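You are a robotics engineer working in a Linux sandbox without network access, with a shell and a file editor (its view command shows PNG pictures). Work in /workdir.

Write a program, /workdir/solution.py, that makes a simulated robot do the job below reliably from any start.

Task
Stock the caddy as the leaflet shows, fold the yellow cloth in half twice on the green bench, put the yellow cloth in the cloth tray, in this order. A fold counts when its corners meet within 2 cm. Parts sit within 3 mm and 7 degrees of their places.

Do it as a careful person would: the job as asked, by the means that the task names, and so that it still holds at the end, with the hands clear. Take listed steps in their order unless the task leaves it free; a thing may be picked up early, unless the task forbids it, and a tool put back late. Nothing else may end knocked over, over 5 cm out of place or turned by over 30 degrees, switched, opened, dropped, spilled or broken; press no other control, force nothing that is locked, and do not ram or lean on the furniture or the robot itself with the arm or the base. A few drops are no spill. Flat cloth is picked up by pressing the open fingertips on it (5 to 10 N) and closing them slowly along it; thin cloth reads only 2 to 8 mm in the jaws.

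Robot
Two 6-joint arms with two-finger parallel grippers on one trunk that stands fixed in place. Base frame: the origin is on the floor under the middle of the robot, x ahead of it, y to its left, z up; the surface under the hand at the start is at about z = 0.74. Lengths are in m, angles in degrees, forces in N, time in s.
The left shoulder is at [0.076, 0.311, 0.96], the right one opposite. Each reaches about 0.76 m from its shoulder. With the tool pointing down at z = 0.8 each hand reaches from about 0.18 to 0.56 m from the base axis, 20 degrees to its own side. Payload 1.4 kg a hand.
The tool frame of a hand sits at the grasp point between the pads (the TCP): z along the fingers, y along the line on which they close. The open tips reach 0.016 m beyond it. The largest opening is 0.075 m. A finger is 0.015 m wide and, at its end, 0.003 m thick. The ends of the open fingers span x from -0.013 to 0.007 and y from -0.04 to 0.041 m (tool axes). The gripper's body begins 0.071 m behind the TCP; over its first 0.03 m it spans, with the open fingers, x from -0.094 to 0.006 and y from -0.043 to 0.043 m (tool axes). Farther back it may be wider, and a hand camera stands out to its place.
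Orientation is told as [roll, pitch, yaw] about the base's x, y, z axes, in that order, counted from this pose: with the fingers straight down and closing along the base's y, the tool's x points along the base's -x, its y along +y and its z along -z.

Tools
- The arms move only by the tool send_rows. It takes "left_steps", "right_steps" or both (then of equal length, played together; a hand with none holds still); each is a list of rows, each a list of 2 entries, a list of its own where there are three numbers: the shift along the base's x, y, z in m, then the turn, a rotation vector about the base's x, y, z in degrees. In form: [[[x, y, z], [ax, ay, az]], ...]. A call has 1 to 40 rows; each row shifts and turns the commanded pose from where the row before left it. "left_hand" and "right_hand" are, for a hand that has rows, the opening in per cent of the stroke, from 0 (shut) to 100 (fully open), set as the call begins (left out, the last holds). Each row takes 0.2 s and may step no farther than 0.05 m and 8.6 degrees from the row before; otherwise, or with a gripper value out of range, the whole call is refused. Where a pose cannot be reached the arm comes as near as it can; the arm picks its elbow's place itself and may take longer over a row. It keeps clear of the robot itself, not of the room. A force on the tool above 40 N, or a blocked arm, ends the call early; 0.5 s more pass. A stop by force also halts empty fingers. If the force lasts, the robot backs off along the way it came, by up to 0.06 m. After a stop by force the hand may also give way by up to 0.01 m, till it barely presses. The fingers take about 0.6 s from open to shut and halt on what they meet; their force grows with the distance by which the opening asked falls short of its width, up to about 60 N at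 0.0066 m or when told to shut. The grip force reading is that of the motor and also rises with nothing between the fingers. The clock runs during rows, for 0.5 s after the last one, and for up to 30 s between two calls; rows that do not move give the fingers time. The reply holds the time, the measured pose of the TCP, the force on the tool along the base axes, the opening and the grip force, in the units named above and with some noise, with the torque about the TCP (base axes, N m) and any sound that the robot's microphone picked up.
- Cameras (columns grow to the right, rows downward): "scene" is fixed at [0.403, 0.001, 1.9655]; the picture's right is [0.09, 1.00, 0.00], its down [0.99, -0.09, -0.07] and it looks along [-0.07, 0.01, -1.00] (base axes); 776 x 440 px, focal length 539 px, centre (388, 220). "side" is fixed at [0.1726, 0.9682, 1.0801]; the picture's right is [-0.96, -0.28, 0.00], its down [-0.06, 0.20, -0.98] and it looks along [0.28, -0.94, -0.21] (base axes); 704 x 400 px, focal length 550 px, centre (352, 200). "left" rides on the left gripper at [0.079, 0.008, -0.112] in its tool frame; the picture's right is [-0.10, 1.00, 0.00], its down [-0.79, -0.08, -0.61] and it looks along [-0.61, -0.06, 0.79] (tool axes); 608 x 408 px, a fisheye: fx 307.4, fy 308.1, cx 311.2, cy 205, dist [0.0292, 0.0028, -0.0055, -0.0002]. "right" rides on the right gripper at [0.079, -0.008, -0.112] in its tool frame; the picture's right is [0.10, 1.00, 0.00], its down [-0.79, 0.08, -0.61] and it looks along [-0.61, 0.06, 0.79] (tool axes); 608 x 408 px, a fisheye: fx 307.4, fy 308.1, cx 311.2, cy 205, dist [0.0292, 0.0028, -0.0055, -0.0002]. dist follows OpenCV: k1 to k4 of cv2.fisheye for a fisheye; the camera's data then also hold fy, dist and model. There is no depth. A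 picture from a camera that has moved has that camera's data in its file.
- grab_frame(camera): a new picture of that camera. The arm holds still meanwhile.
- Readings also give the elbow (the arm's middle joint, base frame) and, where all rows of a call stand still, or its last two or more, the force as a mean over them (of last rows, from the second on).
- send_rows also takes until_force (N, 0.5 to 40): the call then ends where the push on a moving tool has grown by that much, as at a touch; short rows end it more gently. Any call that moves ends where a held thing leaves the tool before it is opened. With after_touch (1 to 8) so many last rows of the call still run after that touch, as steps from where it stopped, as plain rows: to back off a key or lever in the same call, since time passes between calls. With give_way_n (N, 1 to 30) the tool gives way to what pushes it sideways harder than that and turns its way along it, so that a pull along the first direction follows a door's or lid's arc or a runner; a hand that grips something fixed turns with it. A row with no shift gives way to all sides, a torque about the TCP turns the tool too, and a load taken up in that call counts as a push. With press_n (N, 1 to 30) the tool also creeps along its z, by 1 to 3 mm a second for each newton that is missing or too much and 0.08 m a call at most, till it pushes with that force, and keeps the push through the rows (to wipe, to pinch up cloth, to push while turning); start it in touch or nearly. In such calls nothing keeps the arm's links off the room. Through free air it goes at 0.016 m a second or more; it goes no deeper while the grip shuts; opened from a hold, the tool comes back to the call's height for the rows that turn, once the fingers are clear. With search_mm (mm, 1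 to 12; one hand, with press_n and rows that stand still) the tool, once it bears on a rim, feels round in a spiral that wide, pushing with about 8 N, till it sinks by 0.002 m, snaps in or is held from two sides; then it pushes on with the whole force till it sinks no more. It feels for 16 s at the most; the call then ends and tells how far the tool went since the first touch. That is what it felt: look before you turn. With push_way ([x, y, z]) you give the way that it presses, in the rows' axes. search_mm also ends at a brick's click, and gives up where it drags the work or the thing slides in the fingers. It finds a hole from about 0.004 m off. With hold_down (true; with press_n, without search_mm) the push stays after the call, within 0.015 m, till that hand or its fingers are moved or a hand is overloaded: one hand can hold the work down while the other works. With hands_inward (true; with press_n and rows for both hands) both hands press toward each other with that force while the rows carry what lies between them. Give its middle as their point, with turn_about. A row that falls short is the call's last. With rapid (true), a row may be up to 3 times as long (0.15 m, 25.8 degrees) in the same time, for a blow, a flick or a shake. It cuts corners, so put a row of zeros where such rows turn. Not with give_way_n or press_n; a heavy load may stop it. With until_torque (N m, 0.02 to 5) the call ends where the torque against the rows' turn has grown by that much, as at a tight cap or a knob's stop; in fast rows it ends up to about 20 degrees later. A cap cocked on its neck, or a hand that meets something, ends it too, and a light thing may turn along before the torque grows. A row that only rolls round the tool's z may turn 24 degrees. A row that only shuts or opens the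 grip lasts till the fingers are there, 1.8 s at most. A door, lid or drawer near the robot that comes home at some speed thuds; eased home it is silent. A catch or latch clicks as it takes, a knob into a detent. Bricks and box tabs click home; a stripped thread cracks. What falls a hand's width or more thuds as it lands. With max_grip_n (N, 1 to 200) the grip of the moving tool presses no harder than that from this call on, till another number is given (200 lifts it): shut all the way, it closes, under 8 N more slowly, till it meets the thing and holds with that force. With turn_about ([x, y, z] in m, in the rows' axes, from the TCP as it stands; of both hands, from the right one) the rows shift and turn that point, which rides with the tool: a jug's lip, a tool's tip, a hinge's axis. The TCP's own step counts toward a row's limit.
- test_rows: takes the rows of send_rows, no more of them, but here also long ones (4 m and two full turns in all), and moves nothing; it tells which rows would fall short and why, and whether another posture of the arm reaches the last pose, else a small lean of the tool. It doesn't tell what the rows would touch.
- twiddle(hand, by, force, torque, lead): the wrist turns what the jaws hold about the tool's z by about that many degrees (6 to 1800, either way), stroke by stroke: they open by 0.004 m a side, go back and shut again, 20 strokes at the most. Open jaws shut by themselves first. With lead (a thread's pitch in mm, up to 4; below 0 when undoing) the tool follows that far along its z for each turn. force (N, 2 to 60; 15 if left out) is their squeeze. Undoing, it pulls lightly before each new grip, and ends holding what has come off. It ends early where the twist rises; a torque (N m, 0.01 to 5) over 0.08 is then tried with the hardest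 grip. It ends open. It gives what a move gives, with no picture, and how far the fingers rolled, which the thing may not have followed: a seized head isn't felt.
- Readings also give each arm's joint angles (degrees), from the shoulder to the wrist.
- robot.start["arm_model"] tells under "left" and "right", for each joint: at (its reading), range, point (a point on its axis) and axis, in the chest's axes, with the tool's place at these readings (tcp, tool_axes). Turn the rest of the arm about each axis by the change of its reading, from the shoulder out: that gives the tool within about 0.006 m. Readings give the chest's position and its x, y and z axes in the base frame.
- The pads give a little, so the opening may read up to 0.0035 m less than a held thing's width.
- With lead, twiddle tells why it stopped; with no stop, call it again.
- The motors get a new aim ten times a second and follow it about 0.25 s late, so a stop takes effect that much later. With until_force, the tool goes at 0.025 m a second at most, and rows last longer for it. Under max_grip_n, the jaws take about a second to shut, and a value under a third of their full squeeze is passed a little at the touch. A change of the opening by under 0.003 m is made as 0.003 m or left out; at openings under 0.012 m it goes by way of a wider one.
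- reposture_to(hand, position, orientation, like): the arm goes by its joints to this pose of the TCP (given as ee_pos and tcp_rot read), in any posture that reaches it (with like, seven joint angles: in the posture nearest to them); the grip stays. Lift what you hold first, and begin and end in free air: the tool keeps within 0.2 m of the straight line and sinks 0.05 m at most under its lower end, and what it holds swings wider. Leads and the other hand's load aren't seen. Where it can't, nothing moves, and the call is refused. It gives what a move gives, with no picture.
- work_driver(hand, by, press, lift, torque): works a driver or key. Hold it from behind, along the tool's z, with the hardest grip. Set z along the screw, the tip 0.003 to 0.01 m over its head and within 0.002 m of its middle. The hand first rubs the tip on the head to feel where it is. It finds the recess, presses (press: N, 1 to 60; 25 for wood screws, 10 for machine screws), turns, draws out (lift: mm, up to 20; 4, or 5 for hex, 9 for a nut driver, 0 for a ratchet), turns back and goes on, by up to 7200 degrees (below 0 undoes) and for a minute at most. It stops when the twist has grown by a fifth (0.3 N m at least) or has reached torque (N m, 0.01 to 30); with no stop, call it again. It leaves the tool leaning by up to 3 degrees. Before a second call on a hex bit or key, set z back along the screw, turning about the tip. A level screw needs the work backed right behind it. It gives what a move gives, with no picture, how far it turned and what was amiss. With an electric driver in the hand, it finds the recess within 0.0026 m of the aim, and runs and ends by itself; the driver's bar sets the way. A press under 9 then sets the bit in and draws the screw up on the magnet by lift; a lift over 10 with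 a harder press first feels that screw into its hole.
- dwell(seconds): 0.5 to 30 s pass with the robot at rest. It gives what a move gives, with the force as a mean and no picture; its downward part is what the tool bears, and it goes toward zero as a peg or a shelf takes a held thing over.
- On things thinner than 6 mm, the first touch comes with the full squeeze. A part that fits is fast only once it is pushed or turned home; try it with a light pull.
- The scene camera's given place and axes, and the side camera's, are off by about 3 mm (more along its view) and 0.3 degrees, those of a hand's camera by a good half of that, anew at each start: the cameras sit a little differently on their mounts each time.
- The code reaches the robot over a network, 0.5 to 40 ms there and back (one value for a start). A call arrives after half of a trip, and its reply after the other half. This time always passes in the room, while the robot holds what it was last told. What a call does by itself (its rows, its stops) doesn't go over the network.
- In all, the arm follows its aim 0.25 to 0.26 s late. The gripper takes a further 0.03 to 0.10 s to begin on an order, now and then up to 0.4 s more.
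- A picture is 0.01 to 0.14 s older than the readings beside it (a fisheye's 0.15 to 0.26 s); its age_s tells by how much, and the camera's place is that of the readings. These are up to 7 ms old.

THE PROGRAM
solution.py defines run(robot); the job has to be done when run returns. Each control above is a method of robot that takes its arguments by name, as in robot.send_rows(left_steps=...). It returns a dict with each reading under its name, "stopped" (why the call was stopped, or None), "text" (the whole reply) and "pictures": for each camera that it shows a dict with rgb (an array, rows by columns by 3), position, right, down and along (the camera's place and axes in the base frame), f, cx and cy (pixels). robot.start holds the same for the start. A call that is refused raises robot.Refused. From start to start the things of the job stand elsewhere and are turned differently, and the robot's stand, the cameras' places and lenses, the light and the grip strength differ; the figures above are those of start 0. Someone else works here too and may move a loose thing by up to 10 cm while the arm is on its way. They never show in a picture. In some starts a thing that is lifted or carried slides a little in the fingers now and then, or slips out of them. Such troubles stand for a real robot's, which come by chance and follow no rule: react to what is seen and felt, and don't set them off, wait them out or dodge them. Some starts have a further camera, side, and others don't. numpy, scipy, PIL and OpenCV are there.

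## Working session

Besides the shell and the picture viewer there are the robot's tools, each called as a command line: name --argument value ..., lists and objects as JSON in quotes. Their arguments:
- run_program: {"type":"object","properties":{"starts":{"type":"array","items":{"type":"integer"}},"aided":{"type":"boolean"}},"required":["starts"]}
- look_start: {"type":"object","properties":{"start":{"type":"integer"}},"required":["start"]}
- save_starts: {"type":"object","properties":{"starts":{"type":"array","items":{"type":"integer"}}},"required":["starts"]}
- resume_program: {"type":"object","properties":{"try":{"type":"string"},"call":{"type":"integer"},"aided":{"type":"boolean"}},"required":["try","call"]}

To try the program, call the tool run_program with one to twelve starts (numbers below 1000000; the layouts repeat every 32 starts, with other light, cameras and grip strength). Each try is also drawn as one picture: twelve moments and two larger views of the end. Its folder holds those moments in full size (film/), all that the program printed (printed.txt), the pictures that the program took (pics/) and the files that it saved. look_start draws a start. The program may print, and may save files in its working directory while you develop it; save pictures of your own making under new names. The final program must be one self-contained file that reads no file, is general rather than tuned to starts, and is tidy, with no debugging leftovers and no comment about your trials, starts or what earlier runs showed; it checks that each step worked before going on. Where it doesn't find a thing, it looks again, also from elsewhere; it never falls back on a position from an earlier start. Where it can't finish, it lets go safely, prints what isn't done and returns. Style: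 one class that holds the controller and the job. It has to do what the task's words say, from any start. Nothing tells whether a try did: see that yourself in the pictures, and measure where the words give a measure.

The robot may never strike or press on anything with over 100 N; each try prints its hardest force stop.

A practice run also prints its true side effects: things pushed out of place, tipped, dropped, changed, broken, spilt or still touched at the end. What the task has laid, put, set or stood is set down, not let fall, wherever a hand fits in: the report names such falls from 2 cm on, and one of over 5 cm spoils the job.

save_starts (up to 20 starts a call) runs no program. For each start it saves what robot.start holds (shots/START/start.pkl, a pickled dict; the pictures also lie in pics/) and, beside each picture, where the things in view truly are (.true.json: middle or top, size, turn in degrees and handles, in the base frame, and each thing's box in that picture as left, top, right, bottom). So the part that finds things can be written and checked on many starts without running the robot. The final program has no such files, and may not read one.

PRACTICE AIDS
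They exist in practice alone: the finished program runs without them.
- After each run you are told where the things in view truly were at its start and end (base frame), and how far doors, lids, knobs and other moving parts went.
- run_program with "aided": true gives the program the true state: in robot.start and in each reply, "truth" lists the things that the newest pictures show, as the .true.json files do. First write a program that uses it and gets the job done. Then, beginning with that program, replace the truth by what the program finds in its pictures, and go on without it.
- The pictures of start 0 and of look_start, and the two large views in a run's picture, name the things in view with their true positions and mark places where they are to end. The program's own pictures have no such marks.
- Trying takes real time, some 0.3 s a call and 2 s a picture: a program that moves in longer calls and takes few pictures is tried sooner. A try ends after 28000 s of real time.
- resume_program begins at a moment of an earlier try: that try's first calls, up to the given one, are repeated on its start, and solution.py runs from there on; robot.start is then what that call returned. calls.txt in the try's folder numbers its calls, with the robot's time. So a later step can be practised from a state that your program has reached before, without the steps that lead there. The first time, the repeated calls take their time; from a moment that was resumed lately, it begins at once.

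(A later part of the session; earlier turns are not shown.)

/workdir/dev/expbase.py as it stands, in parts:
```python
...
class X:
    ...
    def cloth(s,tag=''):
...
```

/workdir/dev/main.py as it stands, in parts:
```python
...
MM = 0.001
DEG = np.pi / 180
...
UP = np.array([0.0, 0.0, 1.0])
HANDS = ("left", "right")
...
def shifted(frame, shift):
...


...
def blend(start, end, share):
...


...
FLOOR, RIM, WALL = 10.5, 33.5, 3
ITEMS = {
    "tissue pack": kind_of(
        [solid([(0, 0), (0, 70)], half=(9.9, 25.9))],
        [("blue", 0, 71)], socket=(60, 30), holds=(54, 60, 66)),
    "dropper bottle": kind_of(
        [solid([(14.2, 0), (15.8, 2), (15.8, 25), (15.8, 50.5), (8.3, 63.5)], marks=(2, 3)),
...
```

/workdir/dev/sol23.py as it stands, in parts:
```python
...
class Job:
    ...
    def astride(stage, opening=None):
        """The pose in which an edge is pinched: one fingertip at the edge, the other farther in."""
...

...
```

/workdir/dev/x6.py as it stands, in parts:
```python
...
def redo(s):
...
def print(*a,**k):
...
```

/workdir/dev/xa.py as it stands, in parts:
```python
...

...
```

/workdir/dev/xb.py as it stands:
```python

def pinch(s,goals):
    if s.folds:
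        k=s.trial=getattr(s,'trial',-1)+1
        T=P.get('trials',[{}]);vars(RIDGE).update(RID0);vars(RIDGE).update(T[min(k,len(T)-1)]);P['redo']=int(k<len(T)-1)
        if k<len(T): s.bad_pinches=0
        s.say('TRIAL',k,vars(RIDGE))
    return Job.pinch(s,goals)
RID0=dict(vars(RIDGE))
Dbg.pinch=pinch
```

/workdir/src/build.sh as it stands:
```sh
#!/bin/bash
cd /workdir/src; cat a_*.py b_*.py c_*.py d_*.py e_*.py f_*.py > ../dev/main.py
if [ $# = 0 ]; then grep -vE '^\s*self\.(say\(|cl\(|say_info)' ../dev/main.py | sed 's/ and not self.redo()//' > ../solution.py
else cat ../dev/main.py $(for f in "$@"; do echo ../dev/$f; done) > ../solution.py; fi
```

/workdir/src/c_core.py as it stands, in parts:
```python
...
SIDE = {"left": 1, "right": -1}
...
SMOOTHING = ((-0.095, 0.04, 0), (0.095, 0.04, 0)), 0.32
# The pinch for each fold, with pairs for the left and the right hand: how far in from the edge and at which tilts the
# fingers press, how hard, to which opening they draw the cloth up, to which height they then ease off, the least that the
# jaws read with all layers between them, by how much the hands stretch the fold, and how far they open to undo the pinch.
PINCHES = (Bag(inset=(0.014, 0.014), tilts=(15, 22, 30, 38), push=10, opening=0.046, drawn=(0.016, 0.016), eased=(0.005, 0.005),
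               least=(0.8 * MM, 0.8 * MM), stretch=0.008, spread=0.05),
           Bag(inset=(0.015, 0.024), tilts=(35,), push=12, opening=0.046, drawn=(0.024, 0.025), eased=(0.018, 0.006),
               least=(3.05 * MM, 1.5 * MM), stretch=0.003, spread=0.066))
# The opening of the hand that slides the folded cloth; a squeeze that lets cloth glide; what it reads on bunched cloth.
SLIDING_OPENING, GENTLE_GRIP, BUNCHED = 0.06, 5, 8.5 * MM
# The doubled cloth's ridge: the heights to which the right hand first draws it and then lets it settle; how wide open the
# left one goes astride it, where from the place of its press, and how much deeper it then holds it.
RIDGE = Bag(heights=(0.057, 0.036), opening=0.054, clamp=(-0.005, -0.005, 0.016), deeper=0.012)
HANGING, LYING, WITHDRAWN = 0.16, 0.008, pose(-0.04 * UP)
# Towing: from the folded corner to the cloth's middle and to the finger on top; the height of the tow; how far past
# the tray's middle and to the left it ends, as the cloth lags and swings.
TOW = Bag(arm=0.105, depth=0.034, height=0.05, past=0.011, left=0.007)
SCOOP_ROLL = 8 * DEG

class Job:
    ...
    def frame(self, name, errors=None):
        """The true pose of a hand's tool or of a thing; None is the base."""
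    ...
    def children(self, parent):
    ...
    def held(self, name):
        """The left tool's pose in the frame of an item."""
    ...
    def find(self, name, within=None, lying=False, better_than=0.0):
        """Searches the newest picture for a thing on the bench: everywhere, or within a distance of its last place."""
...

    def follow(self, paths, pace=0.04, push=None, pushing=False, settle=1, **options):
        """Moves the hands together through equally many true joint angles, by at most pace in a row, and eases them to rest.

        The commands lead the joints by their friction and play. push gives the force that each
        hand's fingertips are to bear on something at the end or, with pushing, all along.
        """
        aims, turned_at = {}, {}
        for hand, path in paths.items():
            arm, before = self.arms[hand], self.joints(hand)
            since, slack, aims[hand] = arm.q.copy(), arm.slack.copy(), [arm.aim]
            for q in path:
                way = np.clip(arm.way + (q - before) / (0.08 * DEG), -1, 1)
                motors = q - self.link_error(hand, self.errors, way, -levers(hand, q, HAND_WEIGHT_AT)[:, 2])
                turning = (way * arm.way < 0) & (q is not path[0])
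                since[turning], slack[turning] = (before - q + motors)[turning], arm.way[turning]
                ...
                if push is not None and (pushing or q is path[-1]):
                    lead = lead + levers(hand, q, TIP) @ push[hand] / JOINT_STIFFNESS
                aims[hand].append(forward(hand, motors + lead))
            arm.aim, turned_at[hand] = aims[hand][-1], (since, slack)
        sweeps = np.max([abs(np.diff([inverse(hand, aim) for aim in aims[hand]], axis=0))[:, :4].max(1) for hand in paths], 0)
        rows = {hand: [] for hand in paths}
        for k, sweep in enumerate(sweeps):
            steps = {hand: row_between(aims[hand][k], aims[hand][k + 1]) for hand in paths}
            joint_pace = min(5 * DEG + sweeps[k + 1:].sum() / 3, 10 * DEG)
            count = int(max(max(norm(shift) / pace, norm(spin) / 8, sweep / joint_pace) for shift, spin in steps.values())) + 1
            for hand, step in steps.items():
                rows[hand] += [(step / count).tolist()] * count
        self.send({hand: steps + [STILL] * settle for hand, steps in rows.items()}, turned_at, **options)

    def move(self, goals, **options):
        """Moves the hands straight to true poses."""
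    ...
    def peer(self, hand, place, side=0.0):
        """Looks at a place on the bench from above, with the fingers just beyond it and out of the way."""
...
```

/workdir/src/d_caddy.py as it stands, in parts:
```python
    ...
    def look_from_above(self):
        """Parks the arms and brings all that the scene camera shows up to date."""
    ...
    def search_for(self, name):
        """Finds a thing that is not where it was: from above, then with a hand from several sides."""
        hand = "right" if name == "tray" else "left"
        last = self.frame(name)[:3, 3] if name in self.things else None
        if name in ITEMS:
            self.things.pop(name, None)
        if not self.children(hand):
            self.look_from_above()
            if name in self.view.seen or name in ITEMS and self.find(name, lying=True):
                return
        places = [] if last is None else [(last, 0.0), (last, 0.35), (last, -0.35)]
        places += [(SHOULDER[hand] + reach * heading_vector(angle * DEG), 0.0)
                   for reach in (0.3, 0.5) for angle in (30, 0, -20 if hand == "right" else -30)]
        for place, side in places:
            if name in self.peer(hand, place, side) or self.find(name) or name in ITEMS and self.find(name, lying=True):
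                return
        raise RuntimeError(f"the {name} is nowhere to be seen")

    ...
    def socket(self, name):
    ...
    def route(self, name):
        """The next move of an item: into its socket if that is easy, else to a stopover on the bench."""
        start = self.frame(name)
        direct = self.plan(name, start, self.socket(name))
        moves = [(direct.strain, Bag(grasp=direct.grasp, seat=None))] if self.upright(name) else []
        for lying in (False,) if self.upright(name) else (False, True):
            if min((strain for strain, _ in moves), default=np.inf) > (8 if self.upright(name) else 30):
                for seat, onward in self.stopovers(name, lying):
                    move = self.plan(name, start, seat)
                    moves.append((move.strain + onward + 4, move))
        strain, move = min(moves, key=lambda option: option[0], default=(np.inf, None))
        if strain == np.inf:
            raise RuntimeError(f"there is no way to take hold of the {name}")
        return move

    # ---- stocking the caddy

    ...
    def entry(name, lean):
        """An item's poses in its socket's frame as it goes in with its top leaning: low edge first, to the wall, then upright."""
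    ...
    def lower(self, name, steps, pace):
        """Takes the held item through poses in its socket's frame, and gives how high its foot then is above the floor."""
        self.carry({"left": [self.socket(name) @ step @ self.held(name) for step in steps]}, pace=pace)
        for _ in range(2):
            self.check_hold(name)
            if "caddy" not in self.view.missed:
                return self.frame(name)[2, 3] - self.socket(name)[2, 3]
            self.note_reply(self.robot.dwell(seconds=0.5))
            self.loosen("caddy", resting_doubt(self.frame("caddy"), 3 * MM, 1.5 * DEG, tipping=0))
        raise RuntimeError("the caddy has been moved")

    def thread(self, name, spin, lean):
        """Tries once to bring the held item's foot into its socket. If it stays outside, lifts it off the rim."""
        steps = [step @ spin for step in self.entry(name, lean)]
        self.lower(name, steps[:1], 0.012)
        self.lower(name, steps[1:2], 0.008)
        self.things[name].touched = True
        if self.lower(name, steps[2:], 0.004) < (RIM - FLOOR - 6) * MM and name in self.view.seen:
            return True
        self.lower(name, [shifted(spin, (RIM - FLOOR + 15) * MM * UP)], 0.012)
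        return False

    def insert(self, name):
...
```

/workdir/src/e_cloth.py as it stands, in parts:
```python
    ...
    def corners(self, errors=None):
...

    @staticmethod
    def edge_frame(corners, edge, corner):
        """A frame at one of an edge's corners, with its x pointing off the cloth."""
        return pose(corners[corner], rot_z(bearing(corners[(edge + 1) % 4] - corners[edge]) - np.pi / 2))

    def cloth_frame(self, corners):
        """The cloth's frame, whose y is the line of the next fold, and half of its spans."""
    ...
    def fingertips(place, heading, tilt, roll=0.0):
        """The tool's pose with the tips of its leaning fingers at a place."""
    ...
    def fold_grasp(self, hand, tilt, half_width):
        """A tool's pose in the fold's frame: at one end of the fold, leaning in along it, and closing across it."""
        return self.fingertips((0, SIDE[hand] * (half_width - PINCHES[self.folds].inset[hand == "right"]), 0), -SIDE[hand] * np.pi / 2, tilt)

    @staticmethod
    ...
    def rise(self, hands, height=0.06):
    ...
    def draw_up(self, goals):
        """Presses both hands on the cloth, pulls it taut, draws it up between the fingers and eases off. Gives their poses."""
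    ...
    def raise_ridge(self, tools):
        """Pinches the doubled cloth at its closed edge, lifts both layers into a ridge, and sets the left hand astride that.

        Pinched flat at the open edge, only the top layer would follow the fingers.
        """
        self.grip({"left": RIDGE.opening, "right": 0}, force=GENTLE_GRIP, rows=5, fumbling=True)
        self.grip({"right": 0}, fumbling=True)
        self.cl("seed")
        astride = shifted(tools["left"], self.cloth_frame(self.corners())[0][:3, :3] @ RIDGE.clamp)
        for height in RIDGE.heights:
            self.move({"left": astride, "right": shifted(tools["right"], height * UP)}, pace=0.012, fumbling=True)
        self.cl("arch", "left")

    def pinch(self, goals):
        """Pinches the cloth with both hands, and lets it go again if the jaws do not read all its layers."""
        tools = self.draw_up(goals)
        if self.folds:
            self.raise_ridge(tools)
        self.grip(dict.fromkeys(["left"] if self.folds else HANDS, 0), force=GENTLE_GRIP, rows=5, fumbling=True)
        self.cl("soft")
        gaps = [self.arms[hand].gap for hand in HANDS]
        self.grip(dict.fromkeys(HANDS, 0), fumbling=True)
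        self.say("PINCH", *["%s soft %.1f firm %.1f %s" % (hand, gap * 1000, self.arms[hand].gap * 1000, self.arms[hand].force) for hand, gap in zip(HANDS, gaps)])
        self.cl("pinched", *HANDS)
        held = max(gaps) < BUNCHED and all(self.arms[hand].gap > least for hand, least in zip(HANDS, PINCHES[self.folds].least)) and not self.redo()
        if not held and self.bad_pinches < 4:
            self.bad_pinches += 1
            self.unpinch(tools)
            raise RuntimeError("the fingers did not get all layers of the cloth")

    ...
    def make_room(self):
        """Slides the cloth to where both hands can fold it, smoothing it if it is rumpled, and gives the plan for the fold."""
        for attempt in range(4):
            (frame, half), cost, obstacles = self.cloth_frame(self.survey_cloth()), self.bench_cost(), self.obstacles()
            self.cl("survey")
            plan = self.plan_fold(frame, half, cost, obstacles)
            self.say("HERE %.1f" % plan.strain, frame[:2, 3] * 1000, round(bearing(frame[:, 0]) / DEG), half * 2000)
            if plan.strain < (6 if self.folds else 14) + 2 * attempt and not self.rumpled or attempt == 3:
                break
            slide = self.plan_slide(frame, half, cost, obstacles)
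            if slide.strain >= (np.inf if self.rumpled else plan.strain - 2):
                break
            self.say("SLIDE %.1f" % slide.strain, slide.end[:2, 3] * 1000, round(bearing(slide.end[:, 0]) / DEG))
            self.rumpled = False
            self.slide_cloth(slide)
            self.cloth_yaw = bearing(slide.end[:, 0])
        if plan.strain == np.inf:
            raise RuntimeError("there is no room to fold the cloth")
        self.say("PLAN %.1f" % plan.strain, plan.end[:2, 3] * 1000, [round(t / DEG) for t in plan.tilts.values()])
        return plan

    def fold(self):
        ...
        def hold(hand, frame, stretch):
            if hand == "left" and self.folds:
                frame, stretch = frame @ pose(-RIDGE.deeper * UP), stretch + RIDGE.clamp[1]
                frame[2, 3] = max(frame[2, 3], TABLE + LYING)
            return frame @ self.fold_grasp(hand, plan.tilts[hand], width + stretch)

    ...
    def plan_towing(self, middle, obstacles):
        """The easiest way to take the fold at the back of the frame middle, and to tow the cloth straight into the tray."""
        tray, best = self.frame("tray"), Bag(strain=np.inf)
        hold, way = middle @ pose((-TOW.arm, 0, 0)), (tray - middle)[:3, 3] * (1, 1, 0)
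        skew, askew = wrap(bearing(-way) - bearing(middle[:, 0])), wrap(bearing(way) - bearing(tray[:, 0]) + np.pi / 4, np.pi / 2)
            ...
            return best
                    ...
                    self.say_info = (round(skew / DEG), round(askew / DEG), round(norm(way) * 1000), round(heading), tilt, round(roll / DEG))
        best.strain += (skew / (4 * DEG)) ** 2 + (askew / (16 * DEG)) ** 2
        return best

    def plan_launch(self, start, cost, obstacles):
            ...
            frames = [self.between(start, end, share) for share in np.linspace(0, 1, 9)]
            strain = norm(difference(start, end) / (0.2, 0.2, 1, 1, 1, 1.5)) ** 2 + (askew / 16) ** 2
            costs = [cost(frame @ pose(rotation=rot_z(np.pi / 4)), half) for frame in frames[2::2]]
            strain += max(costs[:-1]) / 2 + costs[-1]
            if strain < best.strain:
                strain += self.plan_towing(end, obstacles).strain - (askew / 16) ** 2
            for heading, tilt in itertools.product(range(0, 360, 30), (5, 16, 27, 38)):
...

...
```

```bash
cd /workdir/dev; OMP_NUM_THREADS=1 timeout 200 python tab9.py 051 052 053 054 055 056 > /tmp/t9.txt; grep " F" /tmp/t9.txt | cut -c1-200; grep -h "TRIAL" ../runs/05[2-5]*/log.txt | sed 's/^\[[0-9 ]*\]//' | sort | uniq -c | cut -c1-200
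```

```text
51: 741 h 0 L 299 299 v  0  3 a  9 17 (  0  0) s 35 28 ( -1  3) tip 15 23 g 0 3.5 2.9 z [19 17 18 26] F  6,-0  7, 0  1, 4 =8
51: 744 h 0 L 276 296 v -4-11 a  7  2 (  3  2) s 14 19 ( -0 -6) tip 11 25 g 0 2.9 3.2 z [23  8 10 29] F 22,-12 26,-17 10,-3 =31
51: 749 h 0 L 277 298 v -5 -4 a -6 14 (  9  1) s 13 23 (  2 -5) tip 10 24 g 0 3.0 3.0 z [24 12 15 33] F 17,-6 22,21  7,31 =38
51: 753 h 0 L 261 285 v -2 -0 a 12 18 (  1 -0) s 31 29 (  1 -6) tip 11 28 g 0 4.2 3.5 z [43 26 28 45] F 22,-13 31, 4 14,14 =31
51: 756 h 0 L 288 296 v -2  0 a 10  6 (  1  0) s 19 28 ( -4 -8) tip  5 25 g 0 3.4 2.8 z [26  8  9 29] F 52,23 54,19 38,33 =57
51: 757 h 0 L 296 297 v -1 13 a 13 23 (  1  0) s 30 31 (  4 -4) tip  9 23 g 0 4.0 2.7 z [20 15 20 27] F  8,-1  9,-0  5,-1 =9
51: 758 h 0 L 292 293 v  1  1 a  6 10 (  0  1) s 21 33 (  1  2) tip  8 26 g 0 4.0 3.7 z [25 23 26 32] F  6,-1  6, 0  4, 2 =7
51: 759 h 0 L 299 299 v  2  1 a  6 19 (  0 -1) s 15 39 ( -4 -6) tip 10 28 g 0 3.2 4.8 z [22 17 16 34] F  9,-0 11, 0  3, 8 =12
51: 760 h 0 L 298 299 v 28 -1 a 10 11 ( -2 -0) s 16 11 ( -0  2) tip 11 24 g 0 3.1 3.1 z [ 1  5  6 29] F 70,70 75,66 56,75 =99
51: 761 h 0 L 299 299 v  0  3 a  7  7 ( -0 -1) s 26 37 (-12-14) tip  9 26 g 0 3.3 2.6 z [27 11 10 30] F 18,-12 23,-14  6, 0 =27
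51: 762 h 0 L 298 298 v  2  6 a 11 19 (  1 -0) s 29 32 (  1  1) tip 10 26 g 0 4.2 2.7 z [25 22 29 37] F  8,-1  8, 4  2, 5 =9
51: 763 h 0 L 299 298 v  0  3 a  9 12 ( -1 -2) s 30 30 (-12-13) tip 11 27 g 0 3.2 2.6 z [29 14 19 39] F 21,-11 21,-10  4, 1 =24
52: 770 h 0 L 297 296 v  3  4 a 12 23 (  0 -1) s 19 39 (  0 -0) tip 14 13 g 0 3.8 3.0 z [28 27 27 35] F  7, 6  8,-3  4,-1 =9
52: 771 h 0 L 298 299 v  3  1 a 16 27 (  1 -1) s 11 26 (  0 -1) tip 22 20 g 0 2.0 2.2 z [24  1  1 31] F  5,-48 41,-62  3, 1 =74
52: 775 h 0 L 299 299 v  2  2 a 19 24 (  0  0) s 26 33 ( -1  0) tip 18 16 g 0 3.7 3.7 z [29 25 28 37] F  9,-3 10,-7  2,-1 =12
52: 797 h 0 L 298 298 v -3  3 a 12 20 (  0  0) s 13 35 ( -2  0) tip 18 14 g 0 4.0 2.9 z [29 10 36 39] F 22,-10 -0,-6 -1,-8 =24
52: 802 h 0 L 297 297 v  2  2 a 15 17 (  0 -1) s 26 34 (  0 -1) tip 15 12 g 0 3.8 9.0 z [29 29  2 34] F  4, 2 33,-31  6, 2 =45
52: 803 h 0 L 296 297 v  3  0 a 18 29 (  1  0) s 21 37 (  1  1) tip 20 14 g 0 3.7 3.2 z [25 21 24 34] F  9,-1  9,-2  2, 3 =10
52: 807 h 0 L 298 299 v  3  2 a 14 19 ( -0  0) s 24 25 (-10  1) tip 18 11 g 0 2.8 4.8 z [24 15 11 34] F 15,-2 23,15  4,28 =32
52: 829 h 0 L 299 298 v  1  3 a 18 14 ( -0 -1) s 25 17 ( -0 -4) tip 12 10 g 0 9.0 3.5 z [37 38 13 34] F  3, 7 33,17 10,27 =36
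52: 834 h 0 L 299 299 v  1  2 a 23 24 (  0  0) s 23 34 (  0 -1) tip 22 16 g 0 3.6 3.2 z [22 17 19 29] F  7,-2  7,-2  1, 2 =8
52: 835 h 0 L 298 298 v  1  1 a 14 17 ( -1  0) s 21 22 ( -7  0) tip 15 15 g 0 3.1 3.1 z [25 19 17 40] F  5, 0 22,-10  5, 1 =24
52: 839 h 0 L 299 299 v  1  2 a 17 21 (  0  0) s 17 24 (  0  1) tip 19 12 g 0 3.1 3.5 z [23 19 19 30] F  8, 1 11,14  2,19 =19
52: 861 h 0 L 300 299 v  3  2 a 13 19 ( -0 -1) s 28 23 ( -1 -2) tip 20 14 g 0 3.7 2.8 z [32 34 21 36] F  4, 0 21,-4 12,-4 =21
53: 866 h 0 L 296 297 v -0  2 s  6 10 (  1  1) a 18 25 ( -2  0) s 22 34 (  1 -0) tip 17 18 g 0 3.4 3.3 z [30 25 25 34] F  8,-3 10,-7  2,-5 =12
53: 867 h 0 L 293 293 v -1  2 s  2 11 ( -0  0) a 12 30 ( -1  0) s 25 34 (  1  1) tip 18 20 g 0 2.9 2.6 z [31 24 24 34] F  8,-5 10,-5  2,-1 =12
53: 871 h 0 L 298 297 v  3  1 s  5 12 (  0 -1) a 12 30 (  0  0) s 22 32 (  0 -2) tip 17 17 g 0 3.0 2.9 z [35 34  9 33] F  4, 5 34,-27 10,-7 =43
53: 893 h 0 L 298 300 v  1  1 s  8 13 (  0  0) a 23 34 ( -1  0) s 25 40 ( -1  3) tip 19 19 g 0 3.7 4.2 z [29 24 27 39] F  8,-2 10,-1  1, 4 =10
53: 898 h 0 L 296 298 v  1  3 s  6  2 (  1  1) a 15 19 (  1  1) s 25 27 (  2  1) tip 18 14 g 0 3.6 2.4 z [23 19 21 30] F  7,-1  9, 6  2,10 =13
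53: 899 h 0 L 296 299 v  1 -1 s 11 12 ( -0  0) a 22 28 (  1  0) s 24 34 ( -0  0) tip 18 23 g 0 3.1 2.7 z [29 22 20 30] F 10,-3 15,-3  9,-0 =16
53: 903 h 0 L 298 300 v  3  0 s  3 12 (  2  0) a 10 29 (  1  1) s 19 31 ( -1  1) tip 18 17 g 0 2.8 2.8 z [28 27  4 31] F  4, 2 31,-23  5, 7 =38
53: 925 h 0 L 294 295 v  2  4 s -4 10 ( -2 -0) a  4 27 ( -2 -1) s  5 26 ( -2 -1) tip 18 20 g 0 2.5 2.9 z [24 10 11 39] F 96,32 101,45 73,64 =110
53: 930 h 0 L 298 298 v -0  2 s 10 13 (  1 -1) a 19 29 (  1  1) s 26 31 ( -4  0) tip 20 16 g 0 3.2 3.2 z [27  8 32 38] F 22,-18  3, 3 -1, 6 =32
53: 931 h 0 L 297 299 v  3  3 s  4 13 (  1 -0) a 16 30 (  1 -0) s 16 31 (  0 -0) tip 21 20 g 0 2.7 2.5 z [22 17 15 27] F 11,-1 16,-7  9,-1 =17
53: 935 h 0 L 298 298 v  4  2 s  7 14 (  0 -0) a 18 27 ( -1  1) s 21 29 ( -1  2) tip 20 14 g 0 2.0 3.1 z [32 30  7 32] F  6, 2 29,-43  5, 0 =52
53: 957 h 0 L 299 299 v  2  2 s  9 11 (  0  0) a 19 29 (  0 -1) s 22 39 ( -1 -7) tip 20 19 g 0 2.8 2.8 z [31 29  8 35] F  6,-0 30,-21  8,-3 =37
54:1021 h 0 L 294 295 v  5 -3 s  7 15 ( -0  1) a 12 21 (  0  2) s 30 43 ( -7 -1) tip 13 45 g 4.4 4.4 3.2 z [30 26 24 38] F  8,-1 12,-2  1, 5 =13
54:1026 h 0 L 294 295 v  1 -1 s  7 10 (  2  0) a  9 18 (  2  0) s 30 29 ( -2  2) tip 15 39 g 4.2 4.2 2.8 z [22 19 18 28] F  9,-1 12,-3  3, 6 =13
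54:1027 h 0 L 283 280 v  2  2 s  0 12 ( -3 -4) a  1 15 ( -4 -4) s 20 26 ( -4 -0) tip 14 41 g 5.9 4.3 2.7 z [13  6 36 43] F  9,-2 -15,-13 -19,-14 =30
54:1031 h 0 L 295 296 v -1  2 s  4 16 (  0  0) a 13 24 (  0  0) s 30 45 (  0  2) tip 13 42 g 5.0 4.0 2.6 z [26 21 31 36] F 11,-3  6,-6  5,-4 =11
54: 962 h 0 L 297 296 v  2  3 s  4 18 ( -0  0) a 14 25 (  0  0) s 28 33 ( -1 -1) tip 15 41 g 6.0 4.4 3.9 z [25 23 25 31] F  9,-2  9,-3  6,-1 =10
54: 963 h 0 L 296 296 v  1  0 s  3 12 (  1 -6) a  9 20 ( -2 -7) s 35 34 ( -4 -7) tip 16 43 g 4.2 3.2 2.8 z [25 15 15 36] F 13,-3 17,-7 -1, 4 =21
54: 967 h 0 L 296 295 v  1  1 s 10 12 ( -1 -1) a 17 21 ( -0 -1) s 31 32 ( -1 -1) tip 15 39 g 5.6 4.4 2.8 z [25 24 27 33] F  7,-1  6, 4  2, 8 =11
54: 994 h 0 L 297 296 v  2  0 s 11 13 (  0 -1) a 16 19 (  0 -1) s 33 30 ( -3 -1) tip 16 43 g 4.6 3.8 2.6 z [26 20 19 30] F 12,-2 14,-4  7, 4 =15
54: 995 h 0 L 294 293 v  6 -3 s 11  6 ( -1  1) a 15 18 (  0  1) s 28 33 ( -7  8) tip 14 42 g 4.6 3.6 3.0 z [31 22 21 36] F 14,-4 15,-4  4, 5 =16
54: 999 h 0 L 296 297 v  1  1 s  8 16 (  0  0) a 15 22 (  0  0) s 28 34 ( -3  1) tip 15 40 g 4.6 4.0 3.0 z [30 20 25 37] F 14,-3 12, 2  2, 8 =16
55:1058 h57 L 294 293 v  2  1 s  8 10 (  0  0) a 23 22 (  0  0) s 18 40 (  0  0) tip 11 32 g 6.1 4.5 2.9 z [22 19 19 26] F  6, 1  9, 0  6, 2 =9
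55:1059 h57 L 296 297 v  1  2 s 10 17 (  0 -0) a 20 28 (  1 -0) s 19 41 (  1  2) tip 12 32 g 5.0 4.1 2.8 z [25 19 17 28] F  9,-2 13,-6  6,-2 =15
55:1085 h45 L 297 296 v  0  2 s 11 17 ( -7 -2) a 19 26 ( -7 -2) s 37 42 (-17 -2) tip 15 42 g 4.6 3.8 3.2 z [39 24 34 41] F 25, 6 20,18 16,20 =26
55:1090 h57 L 296 296 v  3  1 s  7 14 ( -1  0) a 16 22 ( -1 -1) s 19 37 ( -1  1) tip 14 31 g 4.8 3.6 5.6 z [20 14 14 24] F 11,-1 13,-1  7, 3 =14
55:1091 h57 L 297 297 v  1  0 s  0 19 ( -3 -4) a  7 30 ( -4 -6) s 23 32 (-11 -8) tip 13 31 g 3.4 3.4 3.4 z [17  3  4 26] F 17,-1 19,-6  1, 3 =20
55:1095 h45 L 296 294 v  1 -0 s  8 16 (  0 -2) a 20 27 (  0 -2) s 30 41 ( -1 -1) tip 12 43 g 5.9 4.4 2.7 z [32 27 27 32] F 11,-2 14,-0 13, 3 =14
55:1117 h45 L 295 294 v  1  2 s  6  9 (  1 -1) a 14 21 ( -0 -2) s 28 38 ( -7 -1) tip 14 44 g 5.3 4.0 2.9 z [31 18 23 37] F 14,-5 16,-9  3,-1 =18
55:1122 h57 L 297 295 v  0 -1 s  8 17 ( -1  0) a 15 28 ( -1  0) s 23 36 ( -4  1) tip 13 35 g 4.3 3.6 2.6 z [25 20 18 28] F  9,-4 14,-9  6,-2 =17
55:1123 h57 L 297 296 v  2  1 s 11 19 ( -1 -1) a 19 27 (  0  0) s 19 38 (  0  1) tip 12 34 g 5.5 4.1 2.7 z [23 19 17 30] F  8,-1 12,-8  5,-2 =15
55:1127 h45 L 296 294 v  3  2 s  9 16 (  0 -1) a 15 29 (  0 -1) s 36 56 ( -2  2) tip 10 42 g 4.7 4.0 3.1 z [41 37 37 44] F 11, 2 12, 2  9, 4 =12
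55:1149 h45 L 292 292 v  2  2 s  9 11 (  0 -1) a 11 18 (  0  0) s 28 38 ( -5  0) tip 12 42 g 5.5 4.6 2.9 z [35 28 29 36] F 13,-1 14,-4 10,-3 =15
56:2016 h 0 L 298 298 v  3  1 s  7 12 (  1  0) a 17 18 (  0 -1) s 28 43 (-11  2) tip 12 33 g 4.5 3.8 2.9 z [31 17 16 24] F 16,-3 19,-10 15,-5 =22
56:2017 h 0 L 295 294 v  2 -3 s 12 17 (  0 -2) a 19 29 ( -0 -2) s 33 38 ( -5 -9) tip 16 34 g 4.8 4.8 8.3 z [38 34  3 23] F 32,-7 68,-15 51,-10 =69
56:2020 h 0 L 299 299 v  2  2 s 12 14 (  0 -0) a 24 27 (  0 -0) s 21 44 (  0 -2) tip 13 33 g 4.6 3.7 3.1 z [30 22 22 35] F 11,-3 15,-7  6,-2 =16
56:2021 h 0 L 297 298 v -0  3 s  5 10 (  1  1) a 15 21 (  1 -0) s 19 37 (  1  1) tip 13 31 g 4.7 4.0 3.1 z [16 11 16 23] F  7,-1  9,-0  6,-0 =9
56:2022 h 0 L 297 297 v  0  2 s  4 12 (  1  0) a 11 20 (  0  0) s 18 37 (  2  0) tip 11 32 g 4.9 4.0 2.7 z [23 20 19 27] F  6, 1  7, 1  4, 1 =8
56:2024 h 0 L 299 300 v  2  2 s -2 13 (  0  1) a  6 24 (  0  1) s 11 28 ( -1 -1) tip 12 31 g 4.9 3.8 3.2 z [10  5  5 17] F  5,-3 11, 9  3,16 =19
56:2025 h 0 L 299 299 v  2  3 s  6 16 (  0 -1) a 17 29 (  0 -1) s 36 40 (  0  1) tip 16 33 g 5.3 4.2 2.9 z [33 33 28 32] F  5,-1 12,-6 11,-5 =14
56:2026 h 0 L 297 297 v  0  3 s  9 20 ( -0 -0) a 22 39 (  1 -0) s 27 48 (  1 -0) tip 11 31 g 7.2 4.4 2.6 z [31 30 34 38] F  3, 0  3, 2  3, 4 =7
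56:2027 h 0 L 295 294 v -2 30 s  2 11 (  0 -1) a  7 26 (  1 -3) s  9 33 (  1 -1) tip 13 33 g 12.9 8.4 2.7 z [34  1  1 18] F 15,-128 65,-92 26,-27 =129
56:2028 h 0 L 298 299 v -1  2 s 10 14 (  2  1) a 15 21 (  2  0) s 18 39 (  2  0) tip 13 32 g 4.4 3.7 4.1 z [26 21 29 37] F 11,-4  7, 4  3, 7 =14
56:2029 h 0 L 299 299 v  1  2 s 12 16 ( -1  0) a 27 29 ( -1  0) s 47 37 (-19 -2) tip 11 32 g 4.7 3.9 2.9 z [39 20 20 30] F 19,-8 20,-9 13,-6 =22
56:2030 h 0 L 297 297 v  2  4 s  6 14 (  1 -1) a 21 30 (  0 -0) s 34 37 (  0  1) tip 14 34 g 4.8 3.8 2.9 z [32 32 22 29] F  3, 1 16,-8 13,-5 =18
      6  TRIAL 0 {'heights': (0.045,), 'opening': 0.054, 'clamp': (-0.005, -0.005, 0.016), 'deeper': 0.012}
      5  TRIAL 0 {'heights': (0.057, 0.036), 'opening': 0.054, 'clamp': (-0.005, -0.005, 0.016), 'deeper': 0.012}
     12  TRIAL 0 {'lift': 0.045, 'opening': 0.054, 'clamp': 0.016, 'inward': 0.005, 'deeper': 0.012}
      5  TRIAL 1 {'heights': (0.045,), 'opening': 0.054, 'clamp': (-0.005, -0.005, 0.016), 'deeper': 0.012}
      6  TRIAL 1 {'heights': (0.057, 0.036), 'opening': 0.054, 'clamp': (-0.005, -0.005, 0.016), 'deeper': 0.012}
     12  TRIAL 1 {'lift': 0.02, 'opening': 0.06, 'clamp': 0.01, 'inward': 0.005, 'deeper': 0.012}
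      1  TRIAL 2 {'heights': (0.057, 0.036), 'opening': 0.054, 'clamp': (-0.005, -0.005, 0.016), 'deeper': 0.012}
     10  TRIAL 2 {'lift': 0.045, 'opening': 0.054, 'clamp': 0.016, 'inward': 0.005, 'deeper': 0.012}
      1  TRIAL 3 {'lift': 0.045, 'opening': 0.054, 'clamp': 0.016, 'inward': 0.005, 'deeper': 0.012}
```

```bash
cd /workdir/dev; cat > sh.py <<'E'
import re,numpy as np
R=[]
for l in open('/tmp/t9.txt'):
    if l[:2] in('54','55','56') and ' F' in l:
        v=np.array(re.findall(r'-?\d+',l.split(' F')[1]),float)
        if v[6]<40: R.append(np.r_[v[:6],0,0].reshape(4,2))
R=np.array(R);print(len(R),R.mean(0),R.std(0));rng=np.random.default_rng(0)
X=np.repeat(R,200,0)
for sh in(0,4.5,8):
  print('shear',sh)
  for du in(0,-3,-6,-9):
    o=[]
    for dv in(-3,0,3,6,9):
        Y=X.copy();Y[:,1:3]+=np.array([du,dv])+rng.normal(0,1.5,(len(X),1,2));Y[:,1:3,1]-=rng.normal(sh,sh*.45,(len(X),1))
        d=np.linalg.norm(Y[:,:,None]-Y[:,None],axis=3).max((1,2));d=np.hypot(d,5);o.append('%3.0f%%/%4.1f'%(100*(d>20).mean(),d.mean()))
    print(du,*o)
E
python sh.py
```

```text
31 [[10.51612903 -1.64516129]
 [11.70967742 -2.67741935]
 [ 5.4516129   1.64516129]
 [ 0.          0.        ]] [[4.64807256 2.40360465]
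 [6.41667962 6.17166834]
 [6.17402838 6.42850701]
 [0.         0.        ]]
shear 0
0  25%/16.8  23%/16.4  23%/16.5  26%/17.2  32%/18.4
-3  20%/15.8  21%/15.5  23%/15.8  28%/16.7  34%/18.2
-6  20%/15.9  24%/15.8  28%/16.3  33%/17.4  40%/19.0
-9  27%/17.3  31%/17.3  34%/17.9  40%/19.0  46%/20.6
shear 4.5
0  39%/18.6  29%/17.3  24%/16.6  23%/16.5  25%/16.9
-3  30%/17.4  23%/16.3  20%/15.7  22%/15.7  26%/16.3
-6  25%/17.2  21%/16.3  22%/15.9  26%/16.1  31%/17.0
-9  28%/18.2  27%/17.6  29%/17.4  33%/17.6  37%/18.5
shear 8
0  52%/20.7  41%/19.1  33%/17.8  27%/17.0  25%/16.7
-3  44%/19.6  33%/18.0  26%/16.7  22%/16.0  23%/16.0
-6  39%/19.2  30%/17.8  24%/16.7  23%/16.2  26%/16.4
-9  43%/20.0  33%/18.6  29%/17.9  30%/17.6  32%/17.8
```

```bash
cd /workdir/dev; cat >> sh.py <<'E'
import itertools
N1=rng.normal(0,1.5,(len(X),1,2));N2=rng.normal(5.5,2.5,(len(X),1));res=[]
for du,dv,s,w in itertools.product((3,0,-3,-6),(-3,0,3,6),(-2,0,2,4,6),(-4,-2,0,2)):
    Y=X.copy();Y[:,1:3]+=np.array([du,dv])+N1;Y[:,1:3,1]-=N2;Y[:,3]+=(s,-s+w);Y[:,2]+=(-s,s+w)
    d=np.hypot(np.linalg.norm(Y[:,:,None]-Y[:,None],axis=3).max((1,2)),4);res.append((round(float((1/(1+np.exp(-(d-20)/1.5))).mean()),3),round(float(d.mean()),1),du,dv,s,w))
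res.sort();print(*res[:14],[r for r in res if r[2:]==(0,0,0,0)],sep='\n')
E
python sh.py | tail -15
```

```text
(0.144, 14.8, -3, 6, 0, -4)
(0.146, 14.8, -3, 3, 0, -4)
(0.161, 15.5, -6, 6, -2, -4)
(0.167, 14.8, -3, 6, 0, -2)
(0.168, 15.0, -3, 3, 0, -2)
(0.169, 15.1, -3, 3, 2, -4)
(0.171, 15.5, -6, 3, 0, -4)
(0.171, 15.8, -3, 6, -2, -4)
(0.174, 15.5, -3, 0, 2, -4)
(0.174, 15.9, -6, 3, -2, -4)
(0.175, 15.2, 0, 3, 2, -4)
(0.176, 15.6, -3, 0, 0, -4)
(0.177, 15.6, -6, 6, -2, -2)
(0.179, 15.8, 0, 6, 0, -4)
[(0.327, 17.4, 0, 0, 0, 0)]
```

```bash
cd /workdir/src; for f in c_core d_caddy e_cloth; do cp $f.py ../dev/${f}_56.txt; done; python - <<'E'
def sub(f,*pairs):
    s=open(f).read()
    for a,b in pairs:
        assert s.count(a)==1,(f,a,s.count(a));s=s.replace(a,b)
    open(f,'w').write(s)
sub('c_core.py',
("""# The pinch for each fold, with pairs for the left and the right hand: how far in from the edge and at which tilts the
# fingers press, how hard, to which opening they draw the cloth up, to which height they then ease off, the least that the
# jaws read with all layers between them, by how much the hands stretch the fold, and how far they open to undo the pinch.
PINCHES = (Bag(inset=(0.014, 0.014), tilts=(15, 22, 30, 38), push=10, opening=0.046, drawn=(0.016, 0.016), eased=(0.005, 0.005),
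               least=(0.8 * MM, 0.8 * MM), stretch=0.008, spread=0.05),
           Bag(inset=(0.015, 0.024), tilts=(35,), push=12, opening=0.046, drawn=(0.024, 0.025), eased=(0.018, 0.006),
               least=(3.05 * MM, 1.5 * MM), stretch=0.003, spread=0.066))
# The opening of the hand that slides the folded cloth; a squeeze that lets cloth glide; what it reads on bunched cloth.
SLIDING_OPENING, GENTLE_GRIP, BUNCHED = 0.06, 5, 8.5 * MM
# The doubled cloth's ridge: the heights to which the right hand first draws it and then lets it settle; how wide open the
# left one goes astride it, where from the place of its press, and how much deeper it then holds it.
RIDGE = Bag(heights=(0.057, 0.036), opening=0.054, clamp=(-0.005, -0.005, 0.016), deeper=0.012)
""","""# The pinch for each fold, with pairs for the left and the right hand: how far in from the edge, how far off the midline
# (the upper half creeps ahead) and at which tilts the fingers press, how hard, to which opening they draw the cloth up,
# to which height they then ease off, the least and the most that the jaws read with all layers smoothly between them,
# by how much the hands stretch the fold, and how far they open to undo the pinch.
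PINCHES = (Bag(inset=(0.014, 0.014), aside=(1.5 * MM, 1.5 * MM), tilts=(15, 22, 30, 38), push=10, opening=0.046, drawn=(0.016, 0.016),
               eased=(0.005, 0.005), least=(0.8 * MM, 0.8 * MM), most=(8.5 * MM, 8.5 * MM), stretch=0.008, spread=0.05),
           Bag(inset=(0.015, 0.024), aside=(1.4 * MM, 0), tilts=(35,), push=12, opening=0.046, drawn=(0.024, 0.025),
               eased=(0.018, 0.006), least=(3.05 * MM, 1.5 * MM), most=(8.5 * MM, 7 * MM), stretch=0.003, spread=0.066))
# The opening of the hand that slides the folded cloth, and a squeeze that lets cloth glide.
SLIDING_OPENING, GENTLE_GRIP = 0.06, 5
# The doubled cloth's ridge: the heights to which the right hand first draws it and then lets it settle; how wide open the
# left one goes astride it, where it is meanwhile from the place of its press, and how much deeper it then holds it.
RIDGE = Bag(heights=(0.057, 0.036), opening=0.054, astride=((-0.005, -0.005, 0.016), (-0.011, -0.005, 0.016)), deeper=0.012)
"""),
("""# the tray's middle and to the left it ends, as the cloth lags and swings.
TOW = Bag(arm=0.105, depth=0.034, height=0.05, past=0.011, left=0.007)
""","""# the tray's middle and to the left it ends, as the cloth lags and swings; the angle to the tray's diagonal at which
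# the layers shift least as they cross the rim.
TOW = Bag(arm=0.105, depth=0.034, height=0.05, past=0.011, left=0.007, askew=-5 * DEG)
"""),
("""            joint_pace = min(5 * DEG + sweeps[k + 1:].sum() / 3, 10 * DEG)
""","""            joint_pace = min(5 * DEG + sweeps[k + 1:].sum() / 3, 10 * DEG) * (0.5 if gently else 1)
"""),
("def follow(self, paths, pace=0.04, push=None, pushing=False, settle=1, **options):","def follow(self, paths, pace=0.04, push=None, pushing=False, settle=1, gently=False, **options):"),
("""        hand's fingertips are to bear on something at the end or, with pushing, all along.
""","""        hand's fingertips are to bear on something at the end or, with pushing, all along.
        gently slows the joints, so that a stretched arm does not dip.
"""))
sub('d_caddy.py',
("""        last = self.frame(name)[:3, 3] if name in self.things else None
        if name in ITEMS:
            self.things.pop(name, None)
        if not self.children(hand):
            self.look_from_above()
            if name in self.view.seen or name in ITEMS and self.find(name, lying=True):
                return
""","""        last = self.frame(name)[:3, 3] if name in self.things else None
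        may_lie = name in ITEMS and (last is not None or self.setbacks[name] > 0)
        if name in ITEMS:
            self.things.pop(name, None)
        if not self.children(hand):
            self.look_from_above()
            if name in self.view.seen:
                return
            if may_lie and self.find(name, lying=True):
                if name in self.peer(hand, self.frame(name)[:3, 3]):
                    return
                del self.things[name]
"""),
("self.find(name) or name in ITEMS and self.find(name, lying=True):","self.find(name) or may_lie and self.find(name, lying=True):"),
("""        if strain == np.inf:
            raise RuntimeError(f"there is no way to take hold of the {name}")
""","""        if strain == np.inf:
            if name not in self.peer("left", start[:3, 3]):
                self.search_for(name)
            raise RuntimeError(f"there is no way to take hold of the {name}")
"""),
("""self.held(name) for step in steps]}, pace=pace)""","""self.held(name) for step in steps]}, pace=pace, gently=True)"""),
("""        steps = [step @ spin for step in self.entry(name, lean)]
        self.lower(name, steps[:1], 0.012)
        self.lower(name, steps[1:2], 0.008)
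        self.things[name].touched = True
        if self.lower(name, steps[2:], 0.004) < (RIM - FLOOR - 6) * MM and name in self.view.seen:
            return True
        self.lower(name, [shifted(spin, (RIM - FLOOR + 15) * MM * UP)], 0.012)
        return False
""","""        steps, rim, here = [step @ spin for step in self.entry(name, lean)], (RIM - FLOOR) * MM, inv(self.socket(name)) @ self.frame(name)
        above = self.lower(name, [blend(here, steps[0], share) for share in (0.1, 0.3, 0.6, 1)], 0.012) > rim
        if above:
            self.lower(name, steps[1:2], 0.008)
        self.things[name].touched = True
        if not above:
            self.rise(["left"], 0.03)
        elif self.lower(name, steps[2:], 0.004) < rim - 6 * MM and name in self.view.seen:
            return True
        self.lower(name, [shifted(spin, (rim + 15 * MM) * UP)], 0.012)
        return False
"""))
sub('e_cloth.py',
("""        return self.fingertips((0, SIDE[hand] * (half_width - PINCHES[self.folds].inset[hand == "right"]), 0), -SIDE[hand] * np.pi / 2, tilt)
""","""        pinch, which = PINCHES[self.folds], HANDS.index(hand)
        return self.fingertips((pinch.aside[which], SIDE[hand] * (half_width - pinch.inset[which]), 0), -SIDE[hand] * np.pi / 2, tilt)
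"""),
("""        astride = shifted(tools["left"], self.cloth_frame(self.corners())[0][:3, :3] @ RIDGE.clamp)
        for height in RIDGE.heights:
            self.move({"left": astride, "right": shifted(tools["right"], height * UP)}, pace=0.012, fumbling=True)
""","""        axes = self.cloth_frame(self.corners())[0][:3, :3]
        for place, height in zip(RIDGE.astride, RIDGE.heights):
            self.move({"left": shifted(tools["left"], axes @ place), "right": shifted(tools["right"], height * UP)}, pace=0.012, fumbling=True)
"""),
("""        tools = self.draw_up(goals)
        if self.folds:""","""        pinch, tools = PINCHES[self.folds], self.draw_up(goals)
        if self.folds:"""),
("held = max(gaps) < BUNCHED and all(self.arms[hand].gap > least for hand, least in zip(HANDS, PINCHES[self.folds].least)) and not self.redo()",
 "held = all(np.less(gaps, pinch.most)) and all(np.greater([self.arms[hand].gap for hand in HANDS], pinch.least)) and not self.redo()"),
("stretch + RIDGE.clamp[1]","stretch + RIDGE.astride[-1][1]"),
("(6 if self.folds else 14)","(6 if self.folds else 8)"),
("(askew / (16 * DEG)) ** 2\n        return best","self.shearing(askew)\n        return best"),
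("** 2 + (askew / 16) ** 2\n","** 2 + self.shearing(askew * DEG)\n"),
(".strain - (askew / 16) ** 2",".strain - self.shearing(askew * DEG)"),
("""    @staticmethod
    def scooping(""","""    @staticmethod
    def shearing(askew):
        return ((askew - TOW.askew) / (11 * DEG)) ** 2

    @staticmethod
    def scooping("""))
E
cat > ../dev/v_.py <<'E'

TB=dict(heights=(.057,.036),astride=((-.005,-.005,.016),(-.011,-.005,.016)))
TC=dict(heights=(.060,.029),astride=((-.005,-.005,.016),(-.008,-.005,.016)))
VARS=[dict(name='BC',skip=1,trials=[TB,TC]),dict(name='CB',skip=1,trials=[TC,TB])]
E
./build.sh dbg.py x6.py xa.py xb.py v_.py; cd ../dev; cat fake.py | head -40; OMP_NUM_THREADS=1 timeout 120 python fake.py 29 | tail -5 | cut -c1-250
```

```text
# dry run with a fake robot: catches slips of the pen only
import sys,geo,numpy as np
exec(open('../solution.py').read())
class Fake:
    class Refused(Exception): pass
    def __init__(s,i):
        s.start=geo.load(i);s.T={h:read_tool(s.start,h) for h in HANDS};s.g=dict.fromkeys(HANDS,.075);s.t=0
        s.m={h:inv(s.T[h])@camera_pose(s.start['pictures'][h]) for h in HANDS};s.truth=[dict(v,name=k) for k,v in geo.truth(i).items()]
    def reply(s,**k):
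        r=dict(stopped=None,text='',time=s.t,truth=s.truth,**k)
        for h in HANDS:
            T=forward(h,inverse(h,s.T[h]));r[h+'_ee_pos']=T[:3,3];r[h+'_tcp_rot']=Rotation.from_matrix(T[:3,:3]@FINGERS_DOWN).as_euler('xyz',degrees=True);r[h+'_finger_gap']=s.g[h];r[h+'_ft_force']=[0,0,0];r[h+'_grip_force']=0
        return r
    def send_rows(s,**k):
        assert set(k)<={'left_steps','right_steps','left_hand','right_hand','max_grip_n','until_force','press_n','search_mm','push_way'},k
        assert len({len(k[h+'_steps']) for h in HANDS if h+'_steps' in k})==1
        for h in HANDS:
            for d,w in k.get(h+'_steps',[]):
                assert norm(d)<=.05 and norm(w)<=8.6,(d,w)
                s.T[h]=pose(s.T[h][:3,3]+d,turn(np.array(w)*DEG)@s.T[h][:3,:3])
            if h+'_hand' in k: assert 0<=k[h+'_hand']<=100;s.g[h]=max(getattr(s,'least',.004),k[h+'_hand']*.00075)
        s.t+=.5+.2*len(k.get('left_steps') or k['right_steps']);return s.reply()
    def reposture_to(s,hand,position,orientation): s.T[hand]=pose(position,Rotation.from_euler('xyz',orientation,degrees=True).as_matrix()@FINGERS_DOWN);return s.reply()
    def dwell(s,seconds): s.t+=seconds;return s.reply()
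    def grab_frame(s,camera):
        p=dict(s.start['pictures'][camera])
        if camera in HANDS:
            E=forward(camera,inverse(camera,s.T[camera]))@s.m[camera];p.update(position=E[:3,3],right=E[:3,0],down=E[:3,1],along=E[:3,2],rgb=p['rgb']*0+60)
        return s.reply(pictures={camera:p})
if __name__=='__main__':
    if 'Dbg' in globals():
        def sv(s):
            s.look_from_above();a,b=((.148,.148),(.148,.072),(.072,.072))[s.folds]
            f=pose((.44,-.03,TABLE),rot_z(s.cloth_yaw)) if s.ground==TABLE else pose(s.frame('tray')[:3,3],rot_z(s.cloth_yaw))
            if s.folds==2 and s.ground==TABLE and hasattr(s,'slid'): f=pose(s.slid[:3,3],rot_z(s.cloth_yaw))
            s.place_cloth(apply(f,[(-a,-b,0),(a,-b,0),(a,b,0),(-a,b,0)]),.01);return s.corners()
        Dbg.survey_cloth=sv
        def sl(s,p):
            Job.slide_cloth(s,p)
            if s.folds==2: s.slid=p.end
BC !the fingers did not get all layers of the cloth. FOLD2 408 LAUNCH 408 TRAY 408 t382
```

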